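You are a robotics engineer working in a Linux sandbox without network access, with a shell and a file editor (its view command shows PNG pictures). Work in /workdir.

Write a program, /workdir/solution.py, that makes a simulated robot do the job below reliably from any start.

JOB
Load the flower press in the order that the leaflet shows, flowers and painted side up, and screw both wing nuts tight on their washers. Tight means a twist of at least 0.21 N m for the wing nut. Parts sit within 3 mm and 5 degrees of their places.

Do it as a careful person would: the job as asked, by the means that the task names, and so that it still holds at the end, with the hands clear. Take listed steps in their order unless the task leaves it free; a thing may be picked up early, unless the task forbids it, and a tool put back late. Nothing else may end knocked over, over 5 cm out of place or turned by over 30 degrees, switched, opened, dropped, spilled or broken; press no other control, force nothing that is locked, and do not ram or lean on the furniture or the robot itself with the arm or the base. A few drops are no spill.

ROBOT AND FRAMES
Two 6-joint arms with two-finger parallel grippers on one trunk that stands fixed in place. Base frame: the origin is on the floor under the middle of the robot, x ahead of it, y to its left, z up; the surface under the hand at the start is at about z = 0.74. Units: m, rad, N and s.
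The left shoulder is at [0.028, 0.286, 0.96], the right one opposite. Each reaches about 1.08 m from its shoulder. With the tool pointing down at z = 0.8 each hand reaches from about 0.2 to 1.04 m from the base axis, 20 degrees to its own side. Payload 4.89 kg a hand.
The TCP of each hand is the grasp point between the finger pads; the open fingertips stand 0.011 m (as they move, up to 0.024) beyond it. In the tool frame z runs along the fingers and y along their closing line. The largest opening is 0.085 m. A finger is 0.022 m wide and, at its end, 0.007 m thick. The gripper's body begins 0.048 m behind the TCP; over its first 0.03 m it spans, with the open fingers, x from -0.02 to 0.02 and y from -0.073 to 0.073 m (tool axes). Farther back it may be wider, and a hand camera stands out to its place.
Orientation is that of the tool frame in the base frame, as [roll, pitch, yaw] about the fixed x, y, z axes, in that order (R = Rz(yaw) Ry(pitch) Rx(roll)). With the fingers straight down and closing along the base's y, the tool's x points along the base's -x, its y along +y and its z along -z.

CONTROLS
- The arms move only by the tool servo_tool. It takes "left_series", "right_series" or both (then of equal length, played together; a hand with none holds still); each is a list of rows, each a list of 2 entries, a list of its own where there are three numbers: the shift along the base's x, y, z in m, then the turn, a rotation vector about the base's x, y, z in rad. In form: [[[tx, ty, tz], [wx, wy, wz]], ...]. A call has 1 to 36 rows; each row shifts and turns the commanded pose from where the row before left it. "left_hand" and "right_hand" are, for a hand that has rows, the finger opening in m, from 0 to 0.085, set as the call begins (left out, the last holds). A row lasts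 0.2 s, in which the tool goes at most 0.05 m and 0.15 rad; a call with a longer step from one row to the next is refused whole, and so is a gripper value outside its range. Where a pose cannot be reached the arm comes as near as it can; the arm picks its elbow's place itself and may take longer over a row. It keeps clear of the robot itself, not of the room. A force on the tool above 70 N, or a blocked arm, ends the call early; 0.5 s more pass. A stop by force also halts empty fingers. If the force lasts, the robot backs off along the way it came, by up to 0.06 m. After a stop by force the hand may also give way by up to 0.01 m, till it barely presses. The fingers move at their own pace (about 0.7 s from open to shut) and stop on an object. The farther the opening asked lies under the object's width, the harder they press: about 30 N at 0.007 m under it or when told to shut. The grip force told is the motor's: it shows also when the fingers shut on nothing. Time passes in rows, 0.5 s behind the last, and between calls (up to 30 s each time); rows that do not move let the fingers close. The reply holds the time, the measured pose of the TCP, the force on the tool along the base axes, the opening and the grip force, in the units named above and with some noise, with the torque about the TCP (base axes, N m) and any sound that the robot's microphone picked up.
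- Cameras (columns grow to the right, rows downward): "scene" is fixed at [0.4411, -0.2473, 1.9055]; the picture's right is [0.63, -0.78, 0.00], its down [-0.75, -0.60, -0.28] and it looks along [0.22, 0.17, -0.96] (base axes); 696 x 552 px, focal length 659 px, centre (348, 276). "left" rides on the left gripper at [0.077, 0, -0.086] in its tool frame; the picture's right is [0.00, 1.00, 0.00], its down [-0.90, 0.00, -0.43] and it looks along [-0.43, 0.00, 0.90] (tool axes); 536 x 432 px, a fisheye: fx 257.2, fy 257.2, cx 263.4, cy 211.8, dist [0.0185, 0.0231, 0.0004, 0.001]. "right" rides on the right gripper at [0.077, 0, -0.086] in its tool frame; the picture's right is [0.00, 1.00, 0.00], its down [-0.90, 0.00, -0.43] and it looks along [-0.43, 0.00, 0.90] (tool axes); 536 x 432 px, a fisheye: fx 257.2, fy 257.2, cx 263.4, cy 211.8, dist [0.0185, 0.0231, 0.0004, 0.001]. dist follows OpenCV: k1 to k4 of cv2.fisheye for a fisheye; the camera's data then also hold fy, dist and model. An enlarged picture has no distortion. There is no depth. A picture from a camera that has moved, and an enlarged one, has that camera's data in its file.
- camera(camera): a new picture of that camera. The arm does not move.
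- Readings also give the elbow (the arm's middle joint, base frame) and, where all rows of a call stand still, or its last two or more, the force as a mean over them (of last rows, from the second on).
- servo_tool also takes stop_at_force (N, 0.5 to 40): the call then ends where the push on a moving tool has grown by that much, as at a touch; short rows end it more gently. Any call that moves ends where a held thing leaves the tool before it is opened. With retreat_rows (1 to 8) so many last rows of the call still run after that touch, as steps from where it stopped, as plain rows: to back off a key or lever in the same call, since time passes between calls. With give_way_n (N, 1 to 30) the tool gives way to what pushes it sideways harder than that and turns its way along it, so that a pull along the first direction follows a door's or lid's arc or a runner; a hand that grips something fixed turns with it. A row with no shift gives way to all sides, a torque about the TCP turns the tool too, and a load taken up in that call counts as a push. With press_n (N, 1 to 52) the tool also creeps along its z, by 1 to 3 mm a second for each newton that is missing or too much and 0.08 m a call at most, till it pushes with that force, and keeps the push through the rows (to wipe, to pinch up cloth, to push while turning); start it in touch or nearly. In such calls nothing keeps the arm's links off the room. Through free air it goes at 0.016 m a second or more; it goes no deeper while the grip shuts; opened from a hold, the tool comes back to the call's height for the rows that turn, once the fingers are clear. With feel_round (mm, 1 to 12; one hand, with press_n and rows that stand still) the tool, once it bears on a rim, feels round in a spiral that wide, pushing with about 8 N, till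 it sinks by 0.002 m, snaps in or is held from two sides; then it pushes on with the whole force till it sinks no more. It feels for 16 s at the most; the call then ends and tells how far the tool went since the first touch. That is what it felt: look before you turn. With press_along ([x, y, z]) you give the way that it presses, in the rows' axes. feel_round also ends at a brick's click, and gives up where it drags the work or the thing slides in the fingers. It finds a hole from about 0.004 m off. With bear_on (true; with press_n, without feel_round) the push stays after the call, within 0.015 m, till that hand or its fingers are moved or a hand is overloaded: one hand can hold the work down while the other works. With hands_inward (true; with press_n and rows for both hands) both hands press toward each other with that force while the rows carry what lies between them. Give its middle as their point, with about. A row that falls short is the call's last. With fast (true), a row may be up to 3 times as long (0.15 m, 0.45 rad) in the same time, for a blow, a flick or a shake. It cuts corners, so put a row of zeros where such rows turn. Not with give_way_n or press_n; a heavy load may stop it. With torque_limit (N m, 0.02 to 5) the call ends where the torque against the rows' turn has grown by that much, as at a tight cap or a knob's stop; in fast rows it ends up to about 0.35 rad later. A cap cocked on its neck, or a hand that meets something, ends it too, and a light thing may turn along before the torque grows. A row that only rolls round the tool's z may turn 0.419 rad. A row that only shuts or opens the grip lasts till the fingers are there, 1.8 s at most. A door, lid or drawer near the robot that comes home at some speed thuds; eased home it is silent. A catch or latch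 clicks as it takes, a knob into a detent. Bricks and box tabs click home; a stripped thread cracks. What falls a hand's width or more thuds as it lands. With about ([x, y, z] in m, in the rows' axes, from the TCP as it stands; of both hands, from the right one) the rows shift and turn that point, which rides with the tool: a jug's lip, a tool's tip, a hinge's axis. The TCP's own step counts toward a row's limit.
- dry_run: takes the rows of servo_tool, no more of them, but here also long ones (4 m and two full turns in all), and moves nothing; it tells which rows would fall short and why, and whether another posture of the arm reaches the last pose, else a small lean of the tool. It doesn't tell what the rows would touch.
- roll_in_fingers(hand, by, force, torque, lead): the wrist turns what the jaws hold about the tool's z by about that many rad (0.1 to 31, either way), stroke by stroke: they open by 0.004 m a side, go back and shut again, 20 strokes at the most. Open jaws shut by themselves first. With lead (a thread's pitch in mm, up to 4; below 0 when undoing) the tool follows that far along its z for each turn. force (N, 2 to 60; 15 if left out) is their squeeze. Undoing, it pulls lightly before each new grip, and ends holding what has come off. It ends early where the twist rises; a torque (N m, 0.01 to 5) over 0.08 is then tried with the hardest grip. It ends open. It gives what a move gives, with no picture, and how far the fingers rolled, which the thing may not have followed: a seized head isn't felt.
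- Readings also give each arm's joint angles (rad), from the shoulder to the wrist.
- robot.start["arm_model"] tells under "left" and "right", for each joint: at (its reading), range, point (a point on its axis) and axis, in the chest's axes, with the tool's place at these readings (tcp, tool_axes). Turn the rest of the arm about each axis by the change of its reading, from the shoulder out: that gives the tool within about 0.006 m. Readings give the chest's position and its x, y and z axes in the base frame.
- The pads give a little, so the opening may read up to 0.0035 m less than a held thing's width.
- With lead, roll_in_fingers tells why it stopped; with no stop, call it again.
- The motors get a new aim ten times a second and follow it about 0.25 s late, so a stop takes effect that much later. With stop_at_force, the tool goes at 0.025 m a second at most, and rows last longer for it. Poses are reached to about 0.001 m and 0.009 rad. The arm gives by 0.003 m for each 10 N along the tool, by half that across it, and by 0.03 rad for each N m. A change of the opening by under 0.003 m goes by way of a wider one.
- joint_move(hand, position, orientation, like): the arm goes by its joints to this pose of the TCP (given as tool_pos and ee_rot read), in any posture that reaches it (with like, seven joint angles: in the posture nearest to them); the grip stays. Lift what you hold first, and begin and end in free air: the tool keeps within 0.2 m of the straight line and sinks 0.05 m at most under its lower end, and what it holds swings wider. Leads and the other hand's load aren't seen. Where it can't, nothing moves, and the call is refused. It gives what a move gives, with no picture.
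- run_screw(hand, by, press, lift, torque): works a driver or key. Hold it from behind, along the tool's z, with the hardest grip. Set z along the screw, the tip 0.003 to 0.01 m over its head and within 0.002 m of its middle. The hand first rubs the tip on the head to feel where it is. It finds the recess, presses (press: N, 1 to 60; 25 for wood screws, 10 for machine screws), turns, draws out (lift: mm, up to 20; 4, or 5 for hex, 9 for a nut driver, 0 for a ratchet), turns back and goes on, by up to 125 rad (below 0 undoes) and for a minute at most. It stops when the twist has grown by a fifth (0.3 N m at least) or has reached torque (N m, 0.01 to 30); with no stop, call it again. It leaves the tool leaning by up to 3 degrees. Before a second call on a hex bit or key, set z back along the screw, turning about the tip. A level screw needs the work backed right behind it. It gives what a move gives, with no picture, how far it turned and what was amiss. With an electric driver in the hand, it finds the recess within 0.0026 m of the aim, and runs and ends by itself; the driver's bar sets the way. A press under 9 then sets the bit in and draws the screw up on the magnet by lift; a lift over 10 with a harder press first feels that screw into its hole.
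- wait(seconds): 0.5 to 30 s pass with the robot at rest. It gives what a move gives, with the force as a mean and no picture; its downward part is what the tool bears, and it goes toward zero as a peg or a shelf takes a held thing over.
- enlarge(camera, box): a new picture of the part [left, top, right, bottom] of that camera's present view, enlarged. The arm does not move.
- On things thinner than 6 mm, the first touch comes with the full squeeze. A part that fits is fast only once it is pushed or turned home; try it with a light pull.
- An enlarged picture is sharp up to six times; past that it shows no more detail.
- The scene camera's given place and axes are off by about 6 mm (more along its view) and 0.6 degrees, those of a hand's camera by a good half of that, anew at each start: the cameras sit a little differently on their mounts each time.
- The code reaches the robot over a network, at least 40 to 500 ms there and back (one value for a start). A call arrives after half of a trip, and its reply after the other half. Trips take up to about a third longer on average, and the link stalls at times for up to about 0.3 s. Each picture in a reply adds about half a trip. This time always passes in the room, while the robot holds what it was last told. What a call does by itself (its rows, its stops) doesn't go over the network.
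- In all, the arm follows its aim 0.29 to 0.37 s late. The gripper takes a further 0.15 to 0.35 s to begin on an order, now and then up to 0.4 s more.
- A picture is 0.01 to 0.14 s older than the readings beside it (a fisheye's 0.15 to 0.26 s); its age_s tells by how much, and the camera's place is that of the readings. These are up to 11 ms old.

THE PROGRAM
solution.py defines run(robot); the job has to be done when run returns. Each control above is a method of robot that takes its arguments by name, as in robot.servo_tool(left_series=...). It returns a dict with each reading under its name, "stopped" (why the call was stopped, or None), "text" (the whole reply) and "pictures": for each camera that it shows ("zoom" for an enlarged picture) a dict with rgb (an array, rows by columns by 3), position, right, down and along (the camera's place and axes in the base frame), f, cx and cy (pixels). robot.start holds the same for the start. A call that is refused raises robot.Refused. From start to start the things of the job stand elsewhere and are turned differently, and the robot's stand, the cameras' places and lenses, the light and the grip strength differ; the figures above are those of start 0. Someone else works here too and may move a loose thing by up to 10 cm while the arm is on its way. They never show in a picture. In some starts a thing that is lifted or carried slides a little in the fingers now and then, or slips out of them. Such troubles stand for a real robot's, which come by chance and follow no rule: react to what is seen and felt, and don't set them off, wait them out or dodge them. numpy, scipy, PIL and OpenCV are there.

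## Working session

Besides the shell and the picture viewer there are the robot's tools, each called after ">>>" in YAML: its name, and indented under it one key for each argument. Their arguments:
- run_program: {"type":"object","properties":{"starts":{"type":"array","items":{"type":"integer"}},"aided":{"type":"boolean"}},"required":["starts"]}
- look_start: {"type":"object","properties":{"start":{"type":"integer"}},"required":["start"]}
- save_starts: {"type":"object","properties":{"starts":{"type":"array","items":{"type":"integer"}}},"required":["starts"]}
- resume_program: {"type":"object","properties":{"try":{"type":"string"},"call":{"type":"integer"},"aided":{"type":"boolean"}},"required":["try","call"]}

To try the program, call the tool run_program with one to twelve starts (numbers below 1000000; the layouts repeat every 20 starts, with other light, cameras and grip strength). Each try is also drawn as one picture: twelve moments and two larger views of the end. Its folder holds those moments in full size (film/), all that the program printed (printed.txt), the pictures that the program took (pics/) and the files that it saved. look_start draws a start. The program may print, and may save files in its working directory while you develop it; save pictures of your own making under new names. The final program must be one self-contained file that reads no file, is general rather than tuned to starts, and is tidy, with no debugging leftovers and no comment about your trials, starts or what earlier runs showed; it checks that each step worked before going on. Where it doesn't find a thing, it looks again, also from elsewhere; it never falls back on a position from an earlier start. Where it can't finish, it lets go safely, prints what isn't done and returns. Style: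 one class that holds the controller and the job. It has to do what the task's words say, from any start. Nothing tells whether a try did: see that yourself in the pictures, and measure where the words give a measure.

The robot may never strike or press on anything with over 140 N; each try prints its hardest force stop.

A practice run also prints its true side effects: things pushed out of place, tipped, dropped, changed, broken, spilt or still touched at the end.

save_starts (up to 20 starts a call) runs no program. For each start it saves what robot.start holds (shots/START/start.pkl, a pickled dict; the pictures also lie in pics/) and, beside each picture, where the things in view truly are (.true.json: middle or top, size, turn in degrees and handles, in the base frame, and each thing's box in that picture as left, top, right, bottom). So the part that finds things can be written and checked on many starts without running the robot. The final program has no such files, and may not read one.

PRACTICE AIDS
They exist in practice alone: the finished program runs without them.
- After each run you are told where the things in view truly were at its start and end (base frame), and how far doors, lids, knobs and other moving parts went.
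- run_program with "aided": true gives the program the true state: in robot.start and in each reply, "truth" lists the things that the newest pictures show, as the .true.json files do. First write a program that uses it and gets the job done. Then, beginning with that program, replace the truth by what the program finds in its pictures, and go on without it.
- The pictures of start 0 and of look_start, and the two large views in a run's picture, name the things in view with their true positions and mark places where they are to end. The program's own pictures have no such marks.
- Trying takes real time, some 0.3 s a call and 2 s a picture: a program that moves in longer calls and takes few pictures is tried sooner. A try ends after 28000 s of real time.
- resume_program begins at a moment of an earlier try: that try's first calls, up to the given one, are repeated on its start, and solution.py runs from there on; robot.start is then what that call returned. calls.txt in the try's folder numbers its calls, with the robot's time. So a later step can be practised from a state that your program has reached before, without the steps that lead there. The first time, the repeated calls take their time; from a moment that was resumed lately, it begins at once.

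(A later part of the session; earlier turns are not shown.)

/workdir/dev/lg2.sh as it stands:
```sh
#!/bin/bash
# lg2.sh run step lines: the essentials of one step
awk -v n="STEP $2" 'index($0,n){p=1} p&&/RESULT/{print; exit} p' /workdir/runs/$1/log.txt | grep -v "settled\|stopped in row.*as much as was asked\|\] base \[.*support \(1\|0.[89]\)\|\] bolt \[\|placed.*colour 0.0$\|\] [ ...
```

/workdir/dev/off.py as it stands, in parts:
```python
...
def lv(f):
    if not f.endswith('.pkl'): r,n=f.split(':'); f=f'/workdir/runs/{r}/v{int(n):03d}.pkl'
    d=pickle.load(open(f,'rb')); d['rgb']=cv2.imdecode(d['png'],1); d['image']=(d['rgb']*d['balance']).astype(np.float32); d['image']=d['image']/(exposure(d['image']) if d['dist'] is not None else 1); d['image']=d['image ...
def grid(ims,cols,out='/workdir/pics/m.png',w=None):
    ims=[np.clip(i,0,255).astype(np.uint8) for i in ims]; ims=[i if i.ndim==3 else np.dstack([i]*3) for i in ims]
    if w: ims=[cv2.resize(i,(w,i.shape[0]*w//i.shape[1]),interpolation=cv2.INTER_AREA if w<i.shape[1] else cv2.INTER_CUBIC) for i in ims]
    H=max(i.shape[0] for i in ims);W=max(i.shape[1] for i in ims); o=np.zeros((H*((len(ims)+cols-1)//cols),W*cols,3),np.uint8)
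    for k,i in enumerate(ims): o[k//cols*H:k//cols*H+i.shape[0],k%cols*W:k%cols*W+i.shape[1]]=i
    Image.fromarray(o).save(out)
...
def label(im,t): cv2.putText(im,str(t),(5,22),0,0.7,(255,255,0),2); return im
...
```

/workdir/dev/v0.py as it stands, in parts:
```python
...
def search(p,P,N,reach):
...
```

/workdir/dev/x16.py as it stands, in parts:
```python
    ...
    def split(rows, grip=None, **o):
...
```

```bash
cd /workdir; cat > dev/t48.py <<'E'
import re,glob,sys
for f in sorted(glob.glob('runs/034_*/log.txt')+glob.glob('runs/037_*/log.txt')):
    L=open(f).read().split('\n'); step=''
    for i,l in enumerate(L):
        if 'STEP' in l: step=l.split('STEP')[1]
        if 'washer' in step and '] grip' in l and 'tipped' in ''.join(L[i-1:i]):
            t0=int(re.search(r'(\d+)s',l).group(1)); out=[]
            for m in L[i+1:]:
                t=int(re.search(r' (\d+)s',m).group(1))-t0
                if '] held' in m: out.append(f"{t}s:"+re.sub(r'\s+',' ',m.split('held')[1].split(']')[0]))
                if 'in: short' in m: out.append(f'{t}s in '+m.split()[-1])
                if 'SETBACK' in m or 'RESULT' in m: out.append(f'{t}s '+m.split('] ')[1][:32]); break
            print(f[5:17],L[i-1].split('short')[1],' '.join(l.split('grip')[1].split()[:2]),'|',' '.join(out))
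E
python3 dev/t48.py; cat dev/x15.py
```

```text
034_start140  0.0039 -2.1 0.0167 6.7 | 3s: [-11.5 0. 22.77 8s in -0.0011 16s RESULT washer 2 dropped OK 2 100
034_start141  0.0046 -2.1 0.0169 7.3 | 3s: [-11.48 -0.01 23.  9s in 0.006 22s RESULT washer 2 dropped OK 2 96
034_start144  0.0183 -2.1 0.0136 0.1 | 0s SETBACK the part has slipped out
034_start144  0.0184 -1.5 0.0142 0.1 | 0s SETBACK the part has slipped out
034_start144  0.0234 -2.6 0.0141 0.1 | 0s SETBACK the part has slipped out
034_start144  0.0242 -0.9 0.0139 0.0 | 0s SETBACK the part has slipped out
034_start144  0.0166 -2.1 0.014 0.0 | 0s SETBACK the part has slipped out
034_start144  0.0239 -0.9 0.0135 0.0 | 0s SETBACK the part has slipped out
034_start144  0.018 -2.1 0.0145 0.1 | 0s SETBACK the part has slipped out
034_start144  0.0173 -1.5 0.0141 0.0 | 0s SETBACK the part has slipped out
034_start144  0.0228 -2.6 0.0138 0.1 | 0s SETBACK the part has slipped out
034_start144  0.0246 -0.9 0.0141 0.0 | 0s SETBACK the part has slipped out
034_start144  0.0178 -2.1 0.0139 0.0 | 0s SETBACK the part has slipped out
034_start146  0.0083 2.1 0.0138 0.0 | 0s SETBACK the part has slipped out
034_start146  0.0106 1.5 0.0139 0.2 | 0s SETBACK the part has slipped out
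034_start146  0.0045 2.6 0.0135 0.1 | 0s SETBACK the part has slipped out
034_start146  0.0106 0.9 0.0135 0.0 | 0s SETBACK the part has slipped out
034_start146  0.0072 2.1 0.0137 0.0 | 0s SETBACK the part has slipped out
034_start146  0.0106 0.9 0.0141 0.1 | 0s SETBACK the part has slipped out
034_start146  0.0081 2.1 0.0136 0.1 | 0s SETBACK the part has slipped out
034_start146  0.0103 1.5 0.0134 0.0 | 0s SETBACK the part has slipped out
034_start146  0.0044 2.6 0.0134 0.6 | 0s SETBACK the part has slipped out
034_start146  0.0102 0.9 0.014 0.1 | 0s SETBACK the part has slipped out
034_start146  0.0093 2.1 0.0138 0.0 | 0s SETBACK the part has slipped out
034_start149  0.0149 2.1 0.014 0.1 | 0s SETBACK the part has slipped out
034_start149  0.0157 1.5 0.0141 0.0 | 0s SETBACK the part has slipped out
034_start149  0.0179 2.6 0.0136 0.1 | 0s SETBACK the part has slipped out
034_start149  0.0182 0.9 0.0145 0.0 | 0s SETBACK the part has slipped out
034_start149  0.014 2.1 0.0142 0.2 | 0s SETBACK the part has slipped out
034_start149  0.018 0.9 0.0136 0.1 | 0s SETBACK the part has slipped out
034_start149  0.0144 2.1 0.0139 0.1 | 0s SETBACK the part has slipped out
034_start149  0.0152 1.5 0.0134 0.0 | 0s SETBACK the part has slipped out
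034_start149  0.0181 2.6 0.014 0.1 | 0s SETBACK the part has slipped out
034_start149  0.0179 0.9 0.0143 0.0 | 0s SETBACK the part has slipped out
034_start149  0.0155 2.1 0.0146 0.0 | 0s SETBACK the part has slipped out
034_start154  0.011 2.1 0.0136 0.1 | 0s SETBACK the part has slipped out
034_start154  0.0103 1.5 0.0139 0.0 | 0s SETBACK the part has slipped out
034_start154  0.0195 2.6 0.0142 0.0 | 0s SETBACK the part has slipped out
034_start154  0.0119 0.9 0.0137 0.1 | 0s SETBACK the part has slipped out
034_start154  0.0126 2.1 0.0141 0.1 | 0s SETBACK the part has slipped out
034_start154  0.0115 0.9 0.0141 0.0 | 0s SETBACK the part has slipped out
034_start154  0.0116 2.1 0.0136 0.0 | 0s SETBACK the part has slipped out
034_start154  0.0095 1.5 0.014 0.1 | 0s SETBACK the part has slipped out
034_start154  0.0195 2.6 0.0136 0.0 | 0s SETBACK the part has slipped out
034_start154  0.0102 0.9 0.0135 0.0 | 0s SETBACK the part has slipped out
034_start154  0.0109 2.1 0.0141 0.1 | 0s SETBACK the part has slipped out
037_start172  0.0039 2.1 0.0135 0.1 | 0s SETBACK the part has slipped out
037_start174  0.0044 -2.1 0.0141 0.8 | 0s SETBACK the part has slipped out
037_start174  0.0041 -1.5 0.0165 5.6 | 8s SETBACK the part has slipped out
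037_start174  0.0044 2.1 0.0162 6.4 | 7s: [-11.39 -0. 23.11 17s: [-11.23 -0. 23.45 30s in 0.0008 41s RESULT washer 2 dropped OK 2 132
037_start176  0.0042 2.1 0.0169 6.2 | 7s SETBACK the part has slipped out
037_start176  0.0043 2.1 0.0162 6.3 | 7s: [-12.5 -0. 23.54 16s: [-11.97 -0. 23.84 19s SETBACK the part has slipped out
037_start178  0.0044 -2.1 0.0142 0.2 | 0s SETBACK the part has slipped out
037_start178  0.0048 -2.6 0.0136 0.2 | 0s SETBACK the part has slipped out
037_start178  0.0053 -2.6 0.0137 0.3 | 0s SETBACK the part has slipped out
037_start178  0.0048 -2.6 0.0144 0.2 | 0s SETBACK the part has slipped out
037_start178  0.0046 0.9 0.0158 3.8 | 0s SETBACK the part has slipped out
037_start178  0.0045 -2.1 0.0142 0.3 | 0s SETBACK the part has slipped out
037_start178  0.004 -2.1 0.0138 0.4 | 0s SETBACK the part has slipped out
037_start178  0.0053 -2.6 0.0139 0.5 | 0s SETBACK the part has slipped out
037_start178  0.004 0.9 0.0166 7.7 | 7s: [-11.55 -0.01 22.48 13s in 0.0066 24s RESULT washer 2 plain OK 4 282
037_start179  0.0041 2.6 0.0164 5.5 | 2s SETBACK the part has slipped out
037_start179  0.0041 2.6 0.0168 5.8 | 2s: [-11.97 -0. 22.89 16s SETBACK the part has slipped out
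037_start179  0.0053 -2.1 0.014 0.0 | 0s SETBACK the part has slipped out
037_start182  0.0042 -2.1 0.0165 9.8 | 7s SETBACK the part has slipped out
037_start182  0.0044 -2.1 0.0138 0.1 | 0s SETBACK the part has slipped out
037_start182  0.0042 1.5 0.0164 9.5 | 2s: [-11.94 0. 22.36 17s SETBACK the part has slipped out
037_start189  0.005 -1.5 0.0161 5.3 | 7s SETBACK the part has slipped out
037_start189  0.0047 1.5 0.0163 8.3 | 3s: [-13.07 0.01 21.93 10s in 0.0009 20s RESULT washer 1 dropped OK 3 194
import glob as _g
def _ck(run, call):
    return run, max(int(n) for n in (f.split('ck_')[1][:-4] for f in _g.glob(f'/workdir/runs/{run}/ck_*.pkl')) if n.isdigit() and int(n) <= call)
RESUME = {121: _ck('030_start121', 243)}
def script(d):
    d.hand = 'right'
    at = frame((0.6198, -0.1798, 0.7416))
    def st(tag): d.note('X', tag, 'corner', np.round(((d.tool() @ inverse(tips))[:3, 3] - at[:3, 3]) * 1000, 1), 'w', d.reading('width'), d.reading('grasp_force'), d.reading('wrist_force'))
    for pitch, inset, opening, w, rise in VARIANTS:
        new = d.measure_small('washer', at)
        if new is None: d.note('X lost'); break
        at = at_height(new, 0.7416)
        tips = tipping(pitch=pitch) @ tool_frame((-np.sign(pitch) * 0.011, 0, fingertip(opening) - inset))
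        goal = at @ frame(yaw=YAW if pitch > 0 else 0) @ tips; d.travel(shifted(goal, (0, 0, 0.07)), opening); d.advance(shifted(goal, (0, 0, 0.008)), 0.005, 4); d.settle(shifted(goal, (0, 0, 0.004)), 0.0004); d.lower(goal[2, 3] - 0.005, 0.002, 2.5); st(f'p{pitch} in{inset} o{opening} w{w} r{rise} touch')
        if rise: d.servo(rising_row(rise) + [STILL] * 2); st('risen')
        d.grip(w); d.servo([STILL] * 2); st('shut')
        z = d.tool()[2, 3]
        d.servo(rising_row(0.004) * 3 + [STILL] * 2); d.look(); st(f'{truth(d, "washer", at[:3, 3])} lifted')
        d.lower(z + 0.001, 0.003, 3); d.grip(0.03); d.move(at_height(d.tool(), 0.86)); d.move(tool_frame(d.tool()[:3, 3], 1.5))
YAW = 3.0 - 0.3
VARIANTS = [(-0.35, 0.001, 0.022, 0.015, 0), (-0.6, 0.001, 0.022, 0.016, 0), (-0.6, 0.002, 0.022, 0.014, 0), (-0.6, 0.0, 0.022, 0.014, 0), (0.8, 0.001, 0.022, 0.016, 0), (0.8, 0.002, 0.022, 0.014, 0), (1.0, 0.002, 0.022, 0.016, 0), (1.0, 0.001, 0.022, 0.014, 0), (1.2, 0.002, 0.022, 0.015, 0)]
```

```bash
cd /workdir; dev/lg2.sh 037_start177 "layer 6" 400 | grep -v "out of reach, app" | head -48; echo; dev/lg2.sh 037_start180 "layer 3" 30
```

```text
[v43] STEP layer 6 (pink blotter)
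[v45] sheet [ 0.7003 -0.1599  0.7643] -0.084 tilt [-0.003 -0.001] support 0.96 colour 1.0
[v45] take depth 0.01 along 0 lean 0.0 of 0.0095
[v45] grip 0.0537 26.2 [-0.8, 1.1, -0.4] [-0.18  0.    8.84]
[v45] DROP 6 12 [0.6987, -0.1283, 0.8268]
[v45] SETBACK slip
[v46] placed [ 0.1  0.3 -0.7  4.   4.5 -1.2] support 0.87 colour 0.01 0.0
[v48] sheet [ 0.7018 -0.1015  0.7517] -0.084 tilt [ 0.003 -0.383] support 0.97 colour 1.0
[v48] take depth 0.0003 along 0 lean 0.14 of 0.0095
[v48] tipped: short 0.0046
[v48] grip 0.05 5.2 [-0.9, -1.4, 4.5] [ 9.77  0.   14.47]
[v48]  4 (right hand): the held thing left the tool; [0.704, -0.099, 0.773]
[v48] SETBACK slip
[v49] placed [ 0.1  0.3 -0.9  2.2  3.7 -1.2] support 0.9 colour 0.01 0.0
[v51] sheet [ 0.7022 -0.0984  0.7509] -0.079 tilt [-0.    -0.353] support 0.98 colour 1.0
[v51] take depth -0.0005 along -0.04 lean 0.11 of 0.0095
[v51] tipped: short 0.0043
[v51] grip 0.0499 3.2 [-1.7, -1.2, 5.1] [-26.12   0.    32.12]
[v51] SETBACK slip
[v52] placed [ 0.1  0.3 -1.   3.6  2.5 -1.2] support 0.9 colour 0.01 0.0
[v54] sheet [ 0.7025 -0.0968  0.7506] -0.081 tilt [ 0.001 -0.341] support 0.98 colour 1.0
[v54] take depth -0.0163 along 0.04 lean 0.13 of 0.0095
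[v54] take depth -0.0002 along -0.07 lean 0.11 of 0.0095
[v54] tipped: short 0.0047
[v54] grip 0.0501 2.0 [-0.8, -2.1, 4.8] [-52.13   0.    44.91]
[v54] SETBACK slip
[v55] placed [ 0.1  0.3 -1.   3.5  5.8 -0.8] support 0.88 colour 0.01 0.0
[v57] sheet [ 0.7026 -0.0952  0.7505] -0.08 tilt [-0.    -0.334] support 1.0 colour 1.0
[v57] take depth -0.0164 along 0.04 lean 0.11 of 0.0095
[v57] take depth -0.0001 along 0.07 lean 0.11 of 0.0095
[v57] tipped: short 0.0046
[v57]  1 (right hand): the held thing left the tool; [0.7744, -0.1006, 0.7689]
[v57] grip 0.0497 0.1 [-0.3, -0.5, 0.9] [ 72.85   0.   -14.66]
[v57] SETBACK slip
[v58] placed [ 0.1  0.3 -0.9  2.8  0.8 -0.4] support 0.91 colour 0.01 0.0
[v60] sheet [ 0.7034 -0.0944  0.7503] -0.073 tilt [-0.003 -0.33 ] support 0.99 colour 1.0
[v60] take depth -0.0166 along 0.04 lean 0.12 of 0.0095
[v60] pushed -1 0.0007 [ 0.029   0.001  -0.0012] [0.0, -0.1, 0.9]
[v62] sheet [ 0.6802 -0.086   0.7411] -0.089 tilt [ 0.005 -0.008] support 0.92 colour 1.0
[v62] take depth -0.0149 along 0 lean 0.0 of 0.0095
[v62] take depth -0.0159 along 0.04 lean 0.0 of 0.0095
[v62] take depth -0.0148 along -0.07 lean 0.0 of 0.0095
[v62] take depth -0.014 along 0.07 lean 0.0 of 0.0095
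[v62] pushed -1 0.0009 [ 0.0286 -0.0006 -0.0011] [0.9, 0.6, -0.5]
[v64] sheet [ 0.6543 -0.0833  0.7413] -0.091 tilt [ 0.003 -0.01 ] support 0.93 colour 1.0
[v64] take depth -0.0145 along 0 lean 0.0 of 0.0095
[v64] take depth -0.0149 along -0.04 lean 0.0 of 0.0095
[v64] take depth -0.0148 along 0.04 lean 0.0 of 0.0095

[v29] STEP layer 3 (pink blotter)
[v31] sheet [0.7394 0.3381 0.7634] -0.056 tilt [0.002 0.012] support 0.95 colour 1.0
[v31] take depth 0.0096 along 0 lean 0.0 of 0.0095
[v31] grip 0.0534 25.6 [-0.2, 0.5, 0.5] [-0.69  0.    9.32]
[v31] DROP 10 16 [0.757, 0.1473, 0.8268]
[v31] SETBACK slip
[v32] placed [-0.3  0.4 -0.9 -0.5 -1.8  6.9] support 0.88 colour 0.0 0.0
[v34] sheet [0.7607 0.1057 0.7677] 0.364 tilt [-0.002  0.002] support 0.95 colour 1.0
[v34] take depth 0.0019 along 0 lean 0.0 of 0.003
[v34] tipped: short 0.0003
[v34] grip 0.0529 11.1 [-1.3, -0.9, 1.4] [10.46  0.   16.02]
[v35] held [23.76  0.66 -4.25] [227. 281.  -0.] support 0.42
[v36] held [10.85 -1.68 11.34] [-336.  331.   -5.] support 0.44
[v36] in: short 0.0035
[v36] down [0.7772, -0.0557, 0.8165] [0.0, 0.4, -0.8]
[v37] placed [ -1.5   0.4   5.3 -17.7  22.    7. ] support 0.38 colour 1.0 1.0
[v37] RESULT layer 3 (pink blotter) dropped OK 2 72
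```

```bash
cd /workdir; dev/lg2.sh 037_start186 "layer 5" 400 | grep -v "out of reach, app" | head -60
```

```text
[v38] STEP layer 5 (flower blotter)
[v39] flower blotter []
[v41] sheet [ 0.7265 -0.4954  0.764 ] -0.095 tilt [-0.002  0.005] support 0.97 colour 0.84
[v41] take depth 0.0092 along 0 lean 0.11 of 0.0095
[v41] grip 0.0534 23.1 [-0.6, 0.2, 2.1] [0.2  0.   7.86]
[v41] DROP 12 18 [0.7529, -0.2445, 0.8267]
[v41] SETBACK slip
[v42] placed [-0.3  0.4 -1.  -6.5  3.5  0.2] support 0.82 colour 0.0 0.0
[v44] sheet [ 0.7551 -0.2249  0.7593] -0.186 tilt [ 0.029 -0.282] support 0.94 colour 0.77
[v44] take depth 0.0032 along 0 lean 0.29 of 0.0095
[v44] tipped: short 0.0038
[v44] grip 0.05 1.5 [-0.7, -2.6, 3.8] [10.92  0.   16.88]
[v44] SETBACK slip
[v45] placed [-0.4  0.3 -0.9 -0.1 -0.3  0.5] support 0.78 colour 0.0 0.0
[v47] sheet [ 0.7569 -0.2129  0.7536] -0.096 tilt [ 0.006 -0.49 ] support 0.97 colour 0.73
[v47] take depth -0.0129 along -0.04 lean 0.14 of 0.0095
[v47] take depth -0.0088 along 0.04 lean 0.21 of 0.0095
[v47] take depth -0.016 along -0.07 lean 0.12 of 0.0095
[v47] take depth -0.0073 along 0.07 lean 0.23 of 0.0095
[v47] pushed -1 0.0002 [ 0.027  -0.0002 -0.0013] [0.3, -0.2, 0.6]
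[v49] sheet [ 0.7436 -0.2014  0.7513] -0.106 tilt [ 0.006 -0.358] support 0.99 colour 0.79
[v49] take depth -0.0044 along 0 lean 0.18 of 0.0095
[v49] take depth -0.0067 along -0.04 lean 0.14 of 0.0095
[v49] take depth -0.0024 along 0.04 lean 0.21 of 0.0095
[v49] take depth -0.0079 along -0.07 lean 0.12 of 0.0095
[v49] take depth -0.0004 along 0.07 lean 0.24 of 0.0095
[v49] tipped: short 0.005
[v49] grip 0.0505 2.1 [0.4, 0.3, 3.0] [ 73.48   0.   -13.35]
[v49] SETBACK slip
[v50] placed [-0.5  0.4 -1.4 -5.6  2.1 -1. ] support 0.84 colour 0.0 0.0
[v52] sheet [ 0.7439 -0.1985  0.7507] -0.092 tilt [-0.002 -0.339] support 0.99 colour 0.77
[v52] take depth -0.0064 along 0 lean 0.13 of 0.0095
[v52] take depth -0.0049 along -0.04 lean 0.14 of 0.0095
[v52] take depth -0.0067 along 0.04 lean 0.12 of 0.0095
[v52] take depth -0.005 along -0.07 lean 0.15 of 0.0095
[v52] pushed -1 0.0009 [ 0.0013  0.0007 -0.0007] [-0.9, 1.4, 1.2]
[v53] sheet [ 0.7436 -0.1978  0.7506] -0.096 tilt [ 0.003 -0.337] support 0.99 colour 0.78
[v53] take depth -0.0056 along 0 lean 0.14 of 0.0095
[v53] take depth -0.0061 along -0.04 lean 0.12 of 0.0095
[v53] take depth -0.0041 along 0.04 lean 0.15 of 0.0095
[v53] take depth -0.0069 along -0.07 lean 0.11 of 0.0095
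[v53] pushed -1 0.0009 [ 0.0044 -0.0005 -0.0014] [-0.1, 0.4, 0.9]
[v54] sheet [ 0.7391 -0.1969  0.7504] -0.097 tilt [ 0.    -0.332] support 0.98 colour 0.79
[v54] take depth -0.0064 along 0 lean 0.11 of 0.0095
[v54] take depth -0.0074 along -0.04 lean 0.11 of 0.0095
[v54] take depth -0.0073 along 0.04 lean 0.11 of 0.0095
[v54] take depth -0.0073 along -0.07 lean 0.11 of 0.0095
[v54] pushed -1 0.0018 [ 0.0016 -0.0009 -0.0017] [-1.3, 0.8, 3.2]
[v55] sheet [ 0.7368 -0.1958  0.7502] -0.097 tilt [ 0.001 -0.326] support 0.98 colour 0.8
[v55] take depth -0.0058 along 0 lean 0.12 of 0.0095
[v55] take depth -0.0063 along -0.04 lean 0.11 of 0.0095
[v55] take depth -0.0045 along 0.04 lean 0.13 of 0.0095
[v55] take depth -0.0066 along -0.07 lean 0.11 of 0.0095
[v55] pushed 1 0.0019 [-0.0262  0.0008 -0.0018] [-0.2, 0.5, -0.4]
[v57] sheet [ 0.7553 -0.1925  0.7416] -0.097 tilt [0.004 0.005] support 0.98 colour 0.66
[v57] take depth -0.0118 along 0 lean 0.0 of 0.0095
[v57] take depth -0.0144 along -0.04 lean 0.0 of 0.0095
[v57] take depth -0.0142 along 0.04 lean 0.0 of 0.0095
[v57] take depth -0.0146 along -0.07 lean 0.0 of 0.0095
[v57] pushed 1 0.0005 [-0.0081  0.0007 -0.0006] [-0.3, 0.1, -0.1]
```

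```bash
cd /workdir; cat > dev/t49.py <<'E'
from off import *
ims=[]
for r in ('037_start177:48','037_start177:62','037_start186:44','037_start186:57','037_start180:34','037_start180:37'):
    v=lv(r); ims.append(label(np.clip(v['image'],0,255).astype(np.uint8),r[4:]))
grid(ims,3)
E
cd dev; python3 t49.py
```

```text
(no output)
```

View /workdir/pics/m.png

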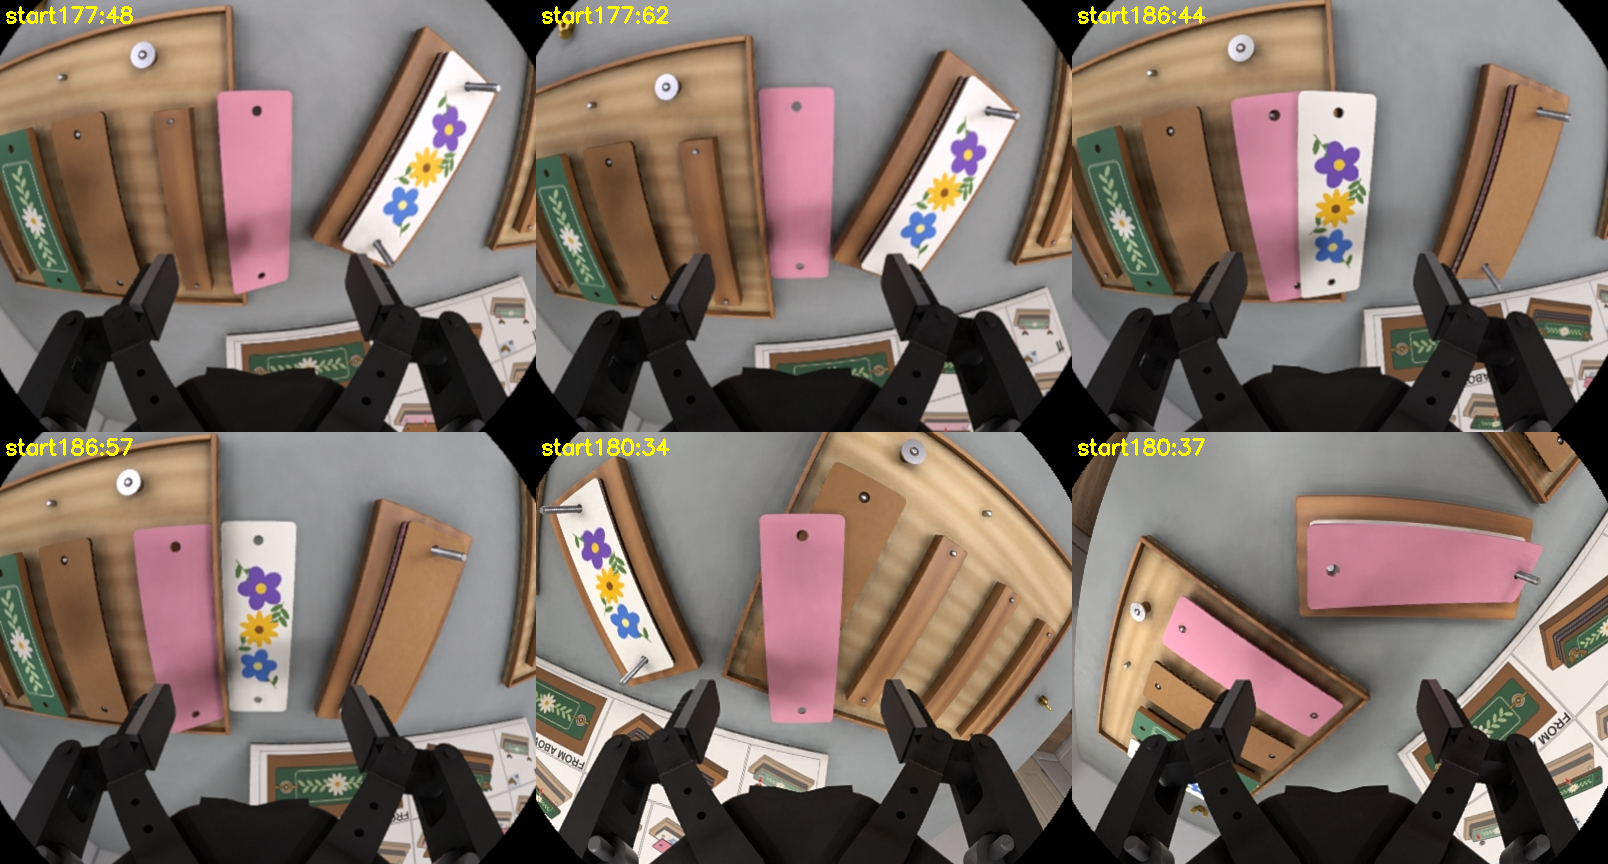

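```bash
cd /workdir; cat > dev/t50.py <<'E'
import re,glob,sys,collections
n=collections.Counter()
for f in sorted(glob.glob('runs/0[23]*/log.txt')):
    if int(f[5:8])<20: continue
    L=open(f).read().split('\n'); step=''; first=False
    for i,l in enumerate(L):
        if 'STEP' in l: step=l.split('STEP')[1].strip(); first=True; n[re.sub(r'[\d()]','',step).split()[0]]+=1; g=None
        if 'DROP' in l: first=False
        if '] grip' in l and first: g=i
        if 'SETBACK' in l and first:
            first=False
            if 'slipped' not in l or g is None or g==i-1 and float(L[g].split('grip')[1].split()[1])<5: continue
            T=lambda s:int(re.search(r' (\d+)s',s).group(1))
            src=[m for m in L[:g] if '] sheet' in m or '] small' in m][-1]
            nxt=[m for m in L[i:] if ('] sheet' in m or '] small' in m) and float(m.split('support')[1].split()[0])>0.65 or 'STEP' in m][:1]
            P=lambda s:re.sub(r'\s+',' ',s.split('] ',1)[1].split('support')[0].replace('small','').replace('sheet',''))[:64]
            k=[j for j in range(i,len(L)) if 'STEP' in L[j]]
            sb=sum('SETBACK' in m for m in L[i:k[0] if k else None])
            print(f[5:17].replace('start',''),step[:18],T(l)-T(L[g]),'s',P(src).split(']')[0].split('[')[1],'->',P(nxt[0]) if nxt else '', 'setbacks',sb, '' if k else 'END')
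print(n)
E
python3 dev/t50.py
```

```text
020_50/ setting on wing nu 3 s  0.6099 -0.5531 0.7481 ->  wing nut [ 0.6172 -0.506 0.758 ] 1.376  setbacks 7 END
027_202 setting on wing nu 0 s  0.4559 -0.0166 0.7481 ->  wing nut [ 0.5482 -0.0055 0.7479] -0.749  setbacks 1 
031_213 setting on wing nu 2 s  0.7145 -0.0643 0.7483 ->  wing nut [ 0.7153 -0.0649 0.7482] 0.897  setbacks 1 
031_218 setting on wing nu 0 s  0.4599 -0.0547 0.7485 ->  wing nut [ 0.3855 -0.0049 0.748 ] 0.879  setbacks 1 
031_220 setting on wing nu 4 s  0.7678 -0.5677 0.7492 ->  wing nut [0.7411 0.4552 0.7484] 1.296  setbacks 10 END
031_228 setting on wing nu 41 s  0.655 -0.0551 0.7482 ->  setbacks 10 END
034_148 setting on wing nu 0 s  0.6547 -0.0557 0.7486 ->  wing nut [ 0.5522 -0.2043 0.7477] 1.051  setbacks 2 
034_149 setting on wing nu 3 s  0.681 -0.1523 0.7494 ->  wing nut [ 0.6794 -0.1544 0.7484] 0.219  setbacks 1 
035_160 layer 4 spacer 0 s 0.7263 0.0882 0.7652 ->  [0.7263 0.0904 0.764 ] -0.059 tilt [0.004 0.12 ]  setbacks 12 END
036_240 setting on wing nu 0 s 0.7409 0.4555 0.7483 ->  wing nut [0.6741 0.4759 0.7481] 1.291  setbacks 1 
037_176 setting on wing nu 3 s 0.5205 0.0798 0.7482 ->  wing nut [0.5256 0.0748 0.7479] -0.257  setbacks 1 END
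037_178 setting on wing nu 10 s 0.5587 0.0034 0.7686 ->  wing nut [ 0.5665 -0.0044 0.7933] 0.749  setbacks 2 END
Counter({'layer': 760, 'finding': 168, 'washer': 162, 'setting': 150, 'tightening': 78, 'checking': 38})
```

```bash
cd /workdir; cat > dev/t51.py <<'E'
import re,glob,sys,collections
for f in sorted(glob.glob('runs/0*/log.txt')):
    if int(f[5:8])<11: continue
    L=open(f).read().split('\n'); step=''; first=False; dropped=False; out=[]
    for i,l in enumerate(L):
        if 'STEP' in l: step=l.split('STEP')[1].strip(); first=True
        if 'DROP' in l: first=False; dropped=True
        if 'SETBACK' in l and first:
            first=False
            if 'layer' in step or 'washer' in step: out.append(('*' if dropped else '')+step[:8]+':'+l.split('SETBACK')[1][4:26])
    if out: print(f[5:17].replace('start',''),' | '.join(out))
E
python3 dev/t51.py;  dev/lg2.sh 037_start176 "layer 4" 30
```

```text
011_12/ layer 8 : part has slipped out 
011_4/l layer 3 : part has slipped out 
011_5/l layer 6 : part is not in its pl
011_8/l washer 1: washer does not go on
016_21/ *washer 2:washer is in sight
016_25/ *layer 4 :spacer is in sight
016_26/ *washer 2:washer is in sight
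016_27/ *washer 2:washer is in sight
020_56/ washer 2: washer is no longer w
022_73/ *layer 5 : fingers cannot get ro
022_81/ *layer 5 :flower blotter is in s
022_82/ *layer 4 : part has slipped out 
027_200 washer 2: fingers cannot get ro
027_201 washer 1: fingers cannot get ro | washer 2: fingers cannot get ro
027_202 washer 2: fingers cannot get ro
027_204 washer 2: washer is no longer w
027_205 washer 2: fingers cannot get ro
027_206 washer 2: fingers cannot get ro
027_207 washer 2: fingers cannot get ro
027_209 washer 2: fingers cannot get ro
027_210 washer 2: fingers cannot get ro
030_121 *washer 2: part has slipped out 
030_130 washer 1: fingers cannot get ro
030_133 *washer 2: part has slipped out 
030_137 layer 5 :pped in row 1 (right h | *washer 2: fingers cannot get ro
030_138 *washer 2: fingers cannot get ro
031_230 washer 1: fingers cannot get ro
034_144 *washer 2: part has slipped out 
034_146 *washer 2: part has slipped out 
034_149 *washer 2: part has slipped out 
034_154 *washer 2: part has slipped out 
035_160 *layer 4 : part has slipped out 
035_167 *layer 4 : part has slipped out 
035_171 *layer 4 : press base has moved
037_172 *washer 2: fingers cannot get ro
037_176 *layer 4 : press base has moved
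037_178 *washer 2: part has slipped out 
037_179 *washer 2:ose is out of reach
037_180 *layer 4 : spacer does not go on
037_182 *washer 2:washer is in sight
[v36] STEP layer 4 (spacer)
[v38] sheet [ 0.712  -0.0508  0.76  ] -1.222 tilt [-0.003  0.003] support 0.86 colour 0.63
[v38] take depth -0.0081 along 0 lean 0.11 of 0.0115
[v38] take depth -0.0075 along -0.04 lean 0.11 of 0.0115
[v38] take depth -0.0079 along 0.04 lean 0.11 of 0.0115
[v38] take depth 0.013 along -0.07 lean 0.11 of 0.0115
[v38] grip 0.0538 22.2 [0.6, 0.5, 1.9] [-69.76   0.     3.91]
[v39] held [-69.98  -0.31   3.65] [-123.  -12.    3.] support 0.88
[v39] base [ 0.6889 -0.111   0.756 ] -1.3587 support 0.0 1
[v39] SETBACK the press base has moved
[v40] base [ 0.6822 -0.1098  0.756 ] -1.2795 support 0.77 3
[v40] placed [ 0.1 -0.2 -2.5 -5.2 17.1 -2.2] support 0.8 colour 0.0 0.0
[v42] sheet [ 0.7202 -0.0483  0.7556] -1.281 tilt [-0.001 -0.476] support 0.97 colour 0.96
[v42] take depth 0.0001 along 0 lean 0.38 of 0.0115
[v42] tipped: short 0.0046
[v42] grip 0.051 4.8 [-2.4, 0.6, 6.5] [11.58  0.   18.2 ]
[v42] SETBACK slip
[v43] base [ 0.6821 -0.1099  0.756 ] -1.2798 support 0.79 3
[v43] placed [ 0.6 -0.  -2.   1.8 27.4 -1.9] support 0.81 colour 0.0 0.0
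[v45] sheet [ 0.7225 -0.0477  0.7547] -1.282 tilt [ 0.001 -0.437] support 0.97 colour 0.97
[v45] take depth 0.0006 along -0.04 lean 0.38 of 0.0115
[v45] tipped: short 0.0049
[v45] grip 0.0539 12.8 [-0.7, 0.0, 0.5] [-24.12   0.    34.19]
[v46] held [-24.33   0.52  33.76] [ 63. 454. -10.] support 0.83
[v47] held [-24.25  -0.14  34.04] [ 65. 460. -11.] support 0.8
[v47] in: short 0.0075
[v48] held [-24.46  -0.15  34.22] [ 65. 459. -10.] support 0.85
[v49] held [-24.37   0.03  34.19] [ 64. 459. -10.] support 0.81
[v49] in: short -0.0005
[v49] down [0.6699, -0.0757, 0.7986] [-0.1, 0.5, 0.2]
```

```bash
cd /workdir; dev/lg2.sh 037_start173 "setting on wing nut 2" 400 | grep -v "out of reach, app" | head -56; echo;  dev/lg2.sh 037_start174 "setting on wing nut 2" 400 | grep -v "out of reach, app" | head -50
```

```text
[v123] STEP setting on wing nut 2
[v127] small wing nut [0.661  0.4715 0.7482] 0.475 support 0.95
[v131] small wing nut [0.661  0.4715 0.7482] 0.475 support 0.92
[v131] take depth 0.0003 along 0 lean 0.0 of -0.0005
[v131] grip 0.0025 33.7 [0.1, 0.0, -0.6] [ 0.57  0.   24.1 ]
[v131] DROP [0.5874, 0.1873, 0.8115]
[v131] SETBACK slip
[v133] small wing nut [ 0.5132 -0.097   0.8149] 0.689 support 0.25
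[v136] small wing nut [0.5884 0.1941 0.7559] 1.36 support 0.27
[v140] small wing nut [0.5881 0.1937 0.7548] 1.41 support 0.3
[v140] fallen: corner [0.5971 0.1915 0.7498] -0.38 0.0 0.0322 38.2
[v140] grip 0.0322 38.2 [-0.5, -0.6, 2.3] [-0.13  0.   21.47]
[v140] pull -0.2 [-0.1, 0.0, 0.2] False
[v140]  9 (left hand): the held thing left the tool; [0.5738, 0.0512, 0.8707]
[v140] SETBACK slip
[v142] small wing nut [ 0.513  -0.0966  0.7888] -1.047 support 0.22
[v145] small wing nut [0.5878 0.1465 0.7478] 1.033 support 0.27
[v149] small wing nut [0.5878 0.1472 0.7385] 0.728 support 0.31
[v149] fallen: corner [0.595  0.1419 0.7512] 2.47 1.65 0.0325 37.4
[v149] grip 0.0325 37.4 [0.0, -0.2, 0.2] [10.23  0.   21.16]
[v149] pull 0.7 [0.1, -0.2, -0.7] False
[v149]  4 (left hand): the held thing left the tool; [0.5967, 0.1406, 0.8441]
[v149] SETBACK slip
[v151] small wing nut [ 0.5131 -0.0968  0.7913] -1.047 support 0.21
[v155] small wing nut [0.5789 0.1614 0.7443] 0.262 support 0.37
[v159] small wing nut [0.5793 0.1608 0.7441] 0.327 support 0.36
[v159] fallen: corner [0.5711 0.1656 0.751 ] -0.55 1.65 0.025 2.4
[v159] fallen: corner [0.5711 0.1656 0.7575] -0.55 0.0 0.0264 0.7
[v159] fallen: corner [0.5711 0.1656 0.7615] 1.02 0.0 0.0091 0.2
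[v159]  1 (left hand): the held thing left the tool; [0.5713, 0.1658, 0.7804]
[v159] fallen: corner [0.5711 0.1656 0.7577] 0.25 0.0 0.0092 0.9
[v159] fallen: corner [0.5711 0.1656 0.75  ] -1.35 0.0 0.018 28.1
[v159] grip 0.018 28.1 [1.6, -0.7, 3.9] [-1.24  0.   22.28]
[v159] pull -0.3 [0.2, 0.2, -2.0] True
[v159] SETBACK the fingers cannot get round the wing nut
[v161] small wing nut [ 0.5132 -0.0965  0.7949] 0.717 support 0.22
[v165] small wing nut [0.5721 0.1644 0.7686] -0.508 support 0.29
[v169] small wing nut [0.5693 0.168  0.7507] -0.488 support 0.28
[v169] fallen: corner [0.5688 0.1551 0.7566] 0.27 1.65 0.0263 1.1
[v169] fallen: corner [0.5688 0.1551 0.7578] 0.27 0.0 0.0258 0.1
[v169] fallen: corner [0.5688 0.1551 0.7497] -1.3 0.0 0.0198 38.6
[v169] grip 0.0198 38.6 [2.1, 0.3, 3.3] [-0.21  0.   22.37]
[v169] pull 0.2 [-0.2, 0.8, -2.5] True
[v169] fallen: corner [0.5688 0.1551 0.7496] 1.07 0.0 0.0232 38.9
[v169] grip 0.0232 38.9 [-1.5, -1.0, 4.4] [-0.38  0.   22.08]
[v169]  3 (left hand): the held thing left the tool; [0.5677, 0.1578, 0.772]
[v169] SETBACK slip
[v171] small wing nut [ 0.5132 -0.0966  0.7899] -1.047 support 0.24
[v174] small wing nut [0.5701 0.1491 0.7538] 1.025 support 0.29
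[v178] small wing nut [0.5718 0.1592 0.7514] -0.443 support 0.34
[v178] fallen: corner [0.5631 0.1569 0.7516] 0.38 1.65 0.027 3.5
[v178] fallen: corner [0.5631 0.1569 0.7577] 0.38 0.0 0.0262 0.0
[v178] fallen: corner [0.5631 0.1569 0.7497] -1.19 0.0 0.0199 38.6
[v178] grip 0.0199 38.6 [1.1, 0.9, 3.5] [-0.31  0.   22.47]
[v178] pull -0.6 [-0.4, -0.2, -3.2] True
[v178] fallen: corner [0.5631 0.1569 0.7498] 1.18 0.0 0.0222 38.7

[v163] STEP setting on wing nut 2
[v166] small wing nut [ 0.6305 -0.2465  0.75  ] 0.655 support 0.38
[v170] small wing nut [ 0.6306 -0.2464  0.75  ] 0.77 support 0.41
[v170] fallen: corner [ 0.6365 -0.2517  0.7573] 2.47 1.65 0.0264 0.5
[v170] fallen: corner [ 0.6365 -0.2517  0.7577] -0.67 0.0 0.0263 0.3
[v170] fallen: corner [ 0.6365 -0.2517  0.7578] 0.9 0.0 0.0089 0.4
[v170] fallen: corner [ 0.6365 -0.2517  0.758 ] 0.13 0.0 0.0089 0.0
[v170] fallen: corner [ 0.6365 -0.2517  0.7575] -1.47 0.0 0.0086 0.1
[v170] SETBACK the fingers cannot get round the wing nut
[v172] small wing nut [ 0.5682 -0.1056  0.7792] 1.505 support 0.31
[v177] small wing nut [ 0.6252 -0.2552  0.7498] 1.53 support 0.27
[v181] small wing nut [ 0.6392 -0.2395  0.7547] 0.105 support 0.25
[v181] fallen: corner [ 0.6359 -0.2492  0.7573] 2.43 1.65 0.0256 0.0
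[v181] fallen: corner [ 0.6359 -0.2492  0.7578] -0.72 0.0 0.026 0.1
[v181] fallen: corner [ 0.6359 -0.2492  0.7575] 0.85 0.0 0.0098 0.0
[v181] fallen: corner [ 0.6359 -0.2492  0.7577] 0.08 0.0 0.0083 0.1
[v181] fallen: corner [ 0.6359 -0.2492  0.7418] -1.52 0.0 0.0165 21.5
[v181] grip 0.0165 21.5 [0.4, 2.0, 6.1] [ 0.06  0.   22.37]
[v181] pull -0.3 [0.1, 0.5, -0.4] False
[v181] set down: short 0.0064 0.0165
[v183] small wing nut [ 0.6048 -0.1052  0.7676] -0.343 support 0.31
[v183] fallen: corner [ 0.607  -0.1166  0.7867] 0.5 1.65 0.032 15.6
[v183] grip 0.032 15.6 [-0.2, -2.0, 2.7] [11.06  0.   21.36]
[v183] pull -0.0 [-0.3, 0.4, 0.4] False
[v183] set down: short 0.0251 0.032
[v185] small wing nut [ 0.6091 -0.11    0.7933] 0.274 support 0.94
[v185] take depth 0.0 along 0 lean 0.0 of -0.0005
[v185] grip 0.0028 21.3 [-0.8, -0.2, 0.5] [-0.38  0.   24.49]
[v185] DROP [0.6088, -0.1109, 0.8426]
[v185] SETBACK slip
[v187] small wing nut [ 0.5655 -0.1034  0.7913] 1.466 support 0.27
[v190] small wing nut [ 0.6346 -0.1161  0.7968] -0.287 support 0.29
[v192] small wing nut [ 0.5869 -0.0312  0.7624] 0.154 support 0.4
[v196] small wing nut [ 0.5872 -0.03    0.7308] 0.217 support 0.31
[v196] fallen: corner [ 0.5865 -0.0215  0.7414] -1.54 1.65 0.0323 16.0
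[v196] grip 0.0323 16.0 [1.0, 1.4, 2.1] [11.48  0.   21.22]
[v196] pull -0.0 [0.3, -0.9, -0.4] False
[v196] set down: short 0.0253 0.0323
[v198] small wing nut [ 0.6077 -0.1071  0.7933] 0.549 support 0.92
[v198] take depth -0.0009 along 0 lean 0.0 of -0.0005
[v198] grip 0.0028 21.8 [-0.4, -0.3, 0.7] [-0.08  0.   25.16]
[v200] held [-0.08 -0.   24.97] [0. 5. 2.] support 0.92
[v200] board [-3.1  0.7 -0.1] support 0.95
[v204] held [-0.08 -0.   24.65] [0. 5. 2.] support 1.0
[v204] in: short 0.0008
[v206] small wing nut [ 0.565  -0.1044  0.8006] 0.556 support 0.94
[v206] RESULT setting on wing nut 2 dropped OK 3 413
```

```bash
cd /workdir; cat > dev/t49.py <<'E'
from off import *
ims=[]
for r in ('037_start182:100','037_start182:101','037_start182:114','037_start180:38'):
    v=lv(r); ims.append(label(np.clip(v['image'],0,255).astype(np.uint8),r[4:])); print([(t['name'],t['centre'],t['tilt']) for t in v['truth'] if 'washer' in t['name'] or 'pink' in t['name']])
grid(ims,4,w=400)
E
cd dev; python3 t49.py; cd ..; grep -c . runs/037_start172/log.txt; grep -A32 "STEP setting on wing nut 1" runs/037_start172/log.txt | grep -v settled | cut -c1-130 | head -30
```

```text
[('pink blotter', [0.605, -0.101, 0.771], 0), ('pink blotter', [0.605, -0.101, 0.764], 0), ('washer', [0.54, 0.115, 0.762], 0), ('washer', [0.674, -0.086, 0.799], 36)]
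[('pink blotter', [0.605, -0.101, 0.771], 0), ('pink blotter', [0.605, -0.101, 0.764], 0), ('washer', [0.54, 0.115, 0.762], 0), ('washer', [0.674, -0.086, 0.799], 36)]
[('pink blotter', [0.605, -0.101, 0.771], 0), ('pink blotter', [0.606, -0.101, 0.764], 0), ('washer', [0.675, -0.086, 0.788], 0), ('washer', [0.675, -0.086, 0.786], 0)]
[('pink blotter', [0.719, -0.217, 0.763], 0), ('pink blotter', [0.777, -0.057, 0.788], 24), ('washer', [0.609, 0.128, 0.762], 0), ('washer', [0.6, -0.229, 0.762], 0)]
521
[591 1363s v125] STEP setting on wing nut 1
[593 1368s v126] wing nut [([0.745, 0.053, 0.793], 0.0, 0.72), ([0.767, 0.144, 0.753], 0.0, 0.58), ([0.85, 0.4, 0.753], 0.0, 0.52)
[595 1372s v127] wing nut [([0.767, 0.144, 0.753], 0.0, 0.53)]
[596 1372s v128] small wing nut [0.7673 0.1437 0.7393] -0.057 support 0.26
[598 1376s v129] wing nut [([0.745, 0.05, 0.793], 0.0, 0.6)]
[599 1376s v130] small wing nut [0.7449 0.0497 0.7963] 0.505 support 0.28
[602 1384s v131] wing nut [([0.581, -0.002, 0.753], 0.0, 1.05)]
[604 1388s v132] wing nut [([0.582, 0.002, 0.753], 0.0, 1.45)]
[605 1388s v133] small wing nut [0.5818 0.0027 0.7489] -0.501 support 0.96
[607 1392s v134] base [0.7455 0.0499 0.756 ] 0.6343 support 1.0 3
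[608 1392s v135] bolt [0.8021 0.0912 0.8005] [ 0.21 -0.18 -0.  ] support 1.0
[610 1396s v136] wing nut [([0.582, 0.003, 0.753], 0.0, 1.56)]
[611 1396s v137] small wing nut [0.5818 0.0027 0.7486] -0.502 support 0.99
[615 1406s v137] take depth 0.0004 along 0 lean 0.0 of -0.0005
[616 1408s v137] grip 0.0029 38.7 [-0.3, -0.2, -1.3] [ 0.07  0.   23.76]
[618 1414s v137] stopped: stopped in row 6 (right hand): the force on the tool changed by as much as was asked; the  [0.7195, 0.03
[622 1421s v138] wing nut [([0.72, 0.03, 0.793], 0.0, 1.31), ([0.744, 0.048, 0.793], 0.0, 0.59)]
[623 1421s v139] small wing nut [0.7196 0.0303 0.7936] 0.301 support 0.95
[626 1430s v140] base [0.7452 0.0505 0.756 ] 0.6263 support 1.0 3
[627 1430s v141] bolt [0.8019 0.0914 0.8005] [-0.04 -0.09 -0.  ] support 0.88
[629 1437s v142] wing nut [([0.72, 0.031, 0.793], 0.0, 1.33), ([0.744, 0.048, 0.793], 0.0, 0.58)]
[630 1437s v143] small wing nut [0.7189 0.0308 0.7937] 0.295 support 0.94
[634 1446s v143] take depth -0.0003 along 0 lean 0.0 of -0.0005
[635 1448s v143] grip 0.0026 38.8 [0.3, -1.0, 0.6] [ 0.88  0.   24.75]
[638 1451s v145] held [ 0.88 -0.   25.23] [0. 0. 1.] support 0.5
[638 1451s v145] board [ 0.3 -0.6 -0.4] support 0.94
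[642 1458s v145] in: short 0.0013
[646 1464s v146] base [0.7454 0.0505 0.756 ] 0.6253 support 1.0 3
[647 1464s v147] small wing nut [0.8021 0.0915 0.8012] 0.288 support 0.95
[647 1464s v147] RESULT setting on wing nut 1 plain OK 1 101
```

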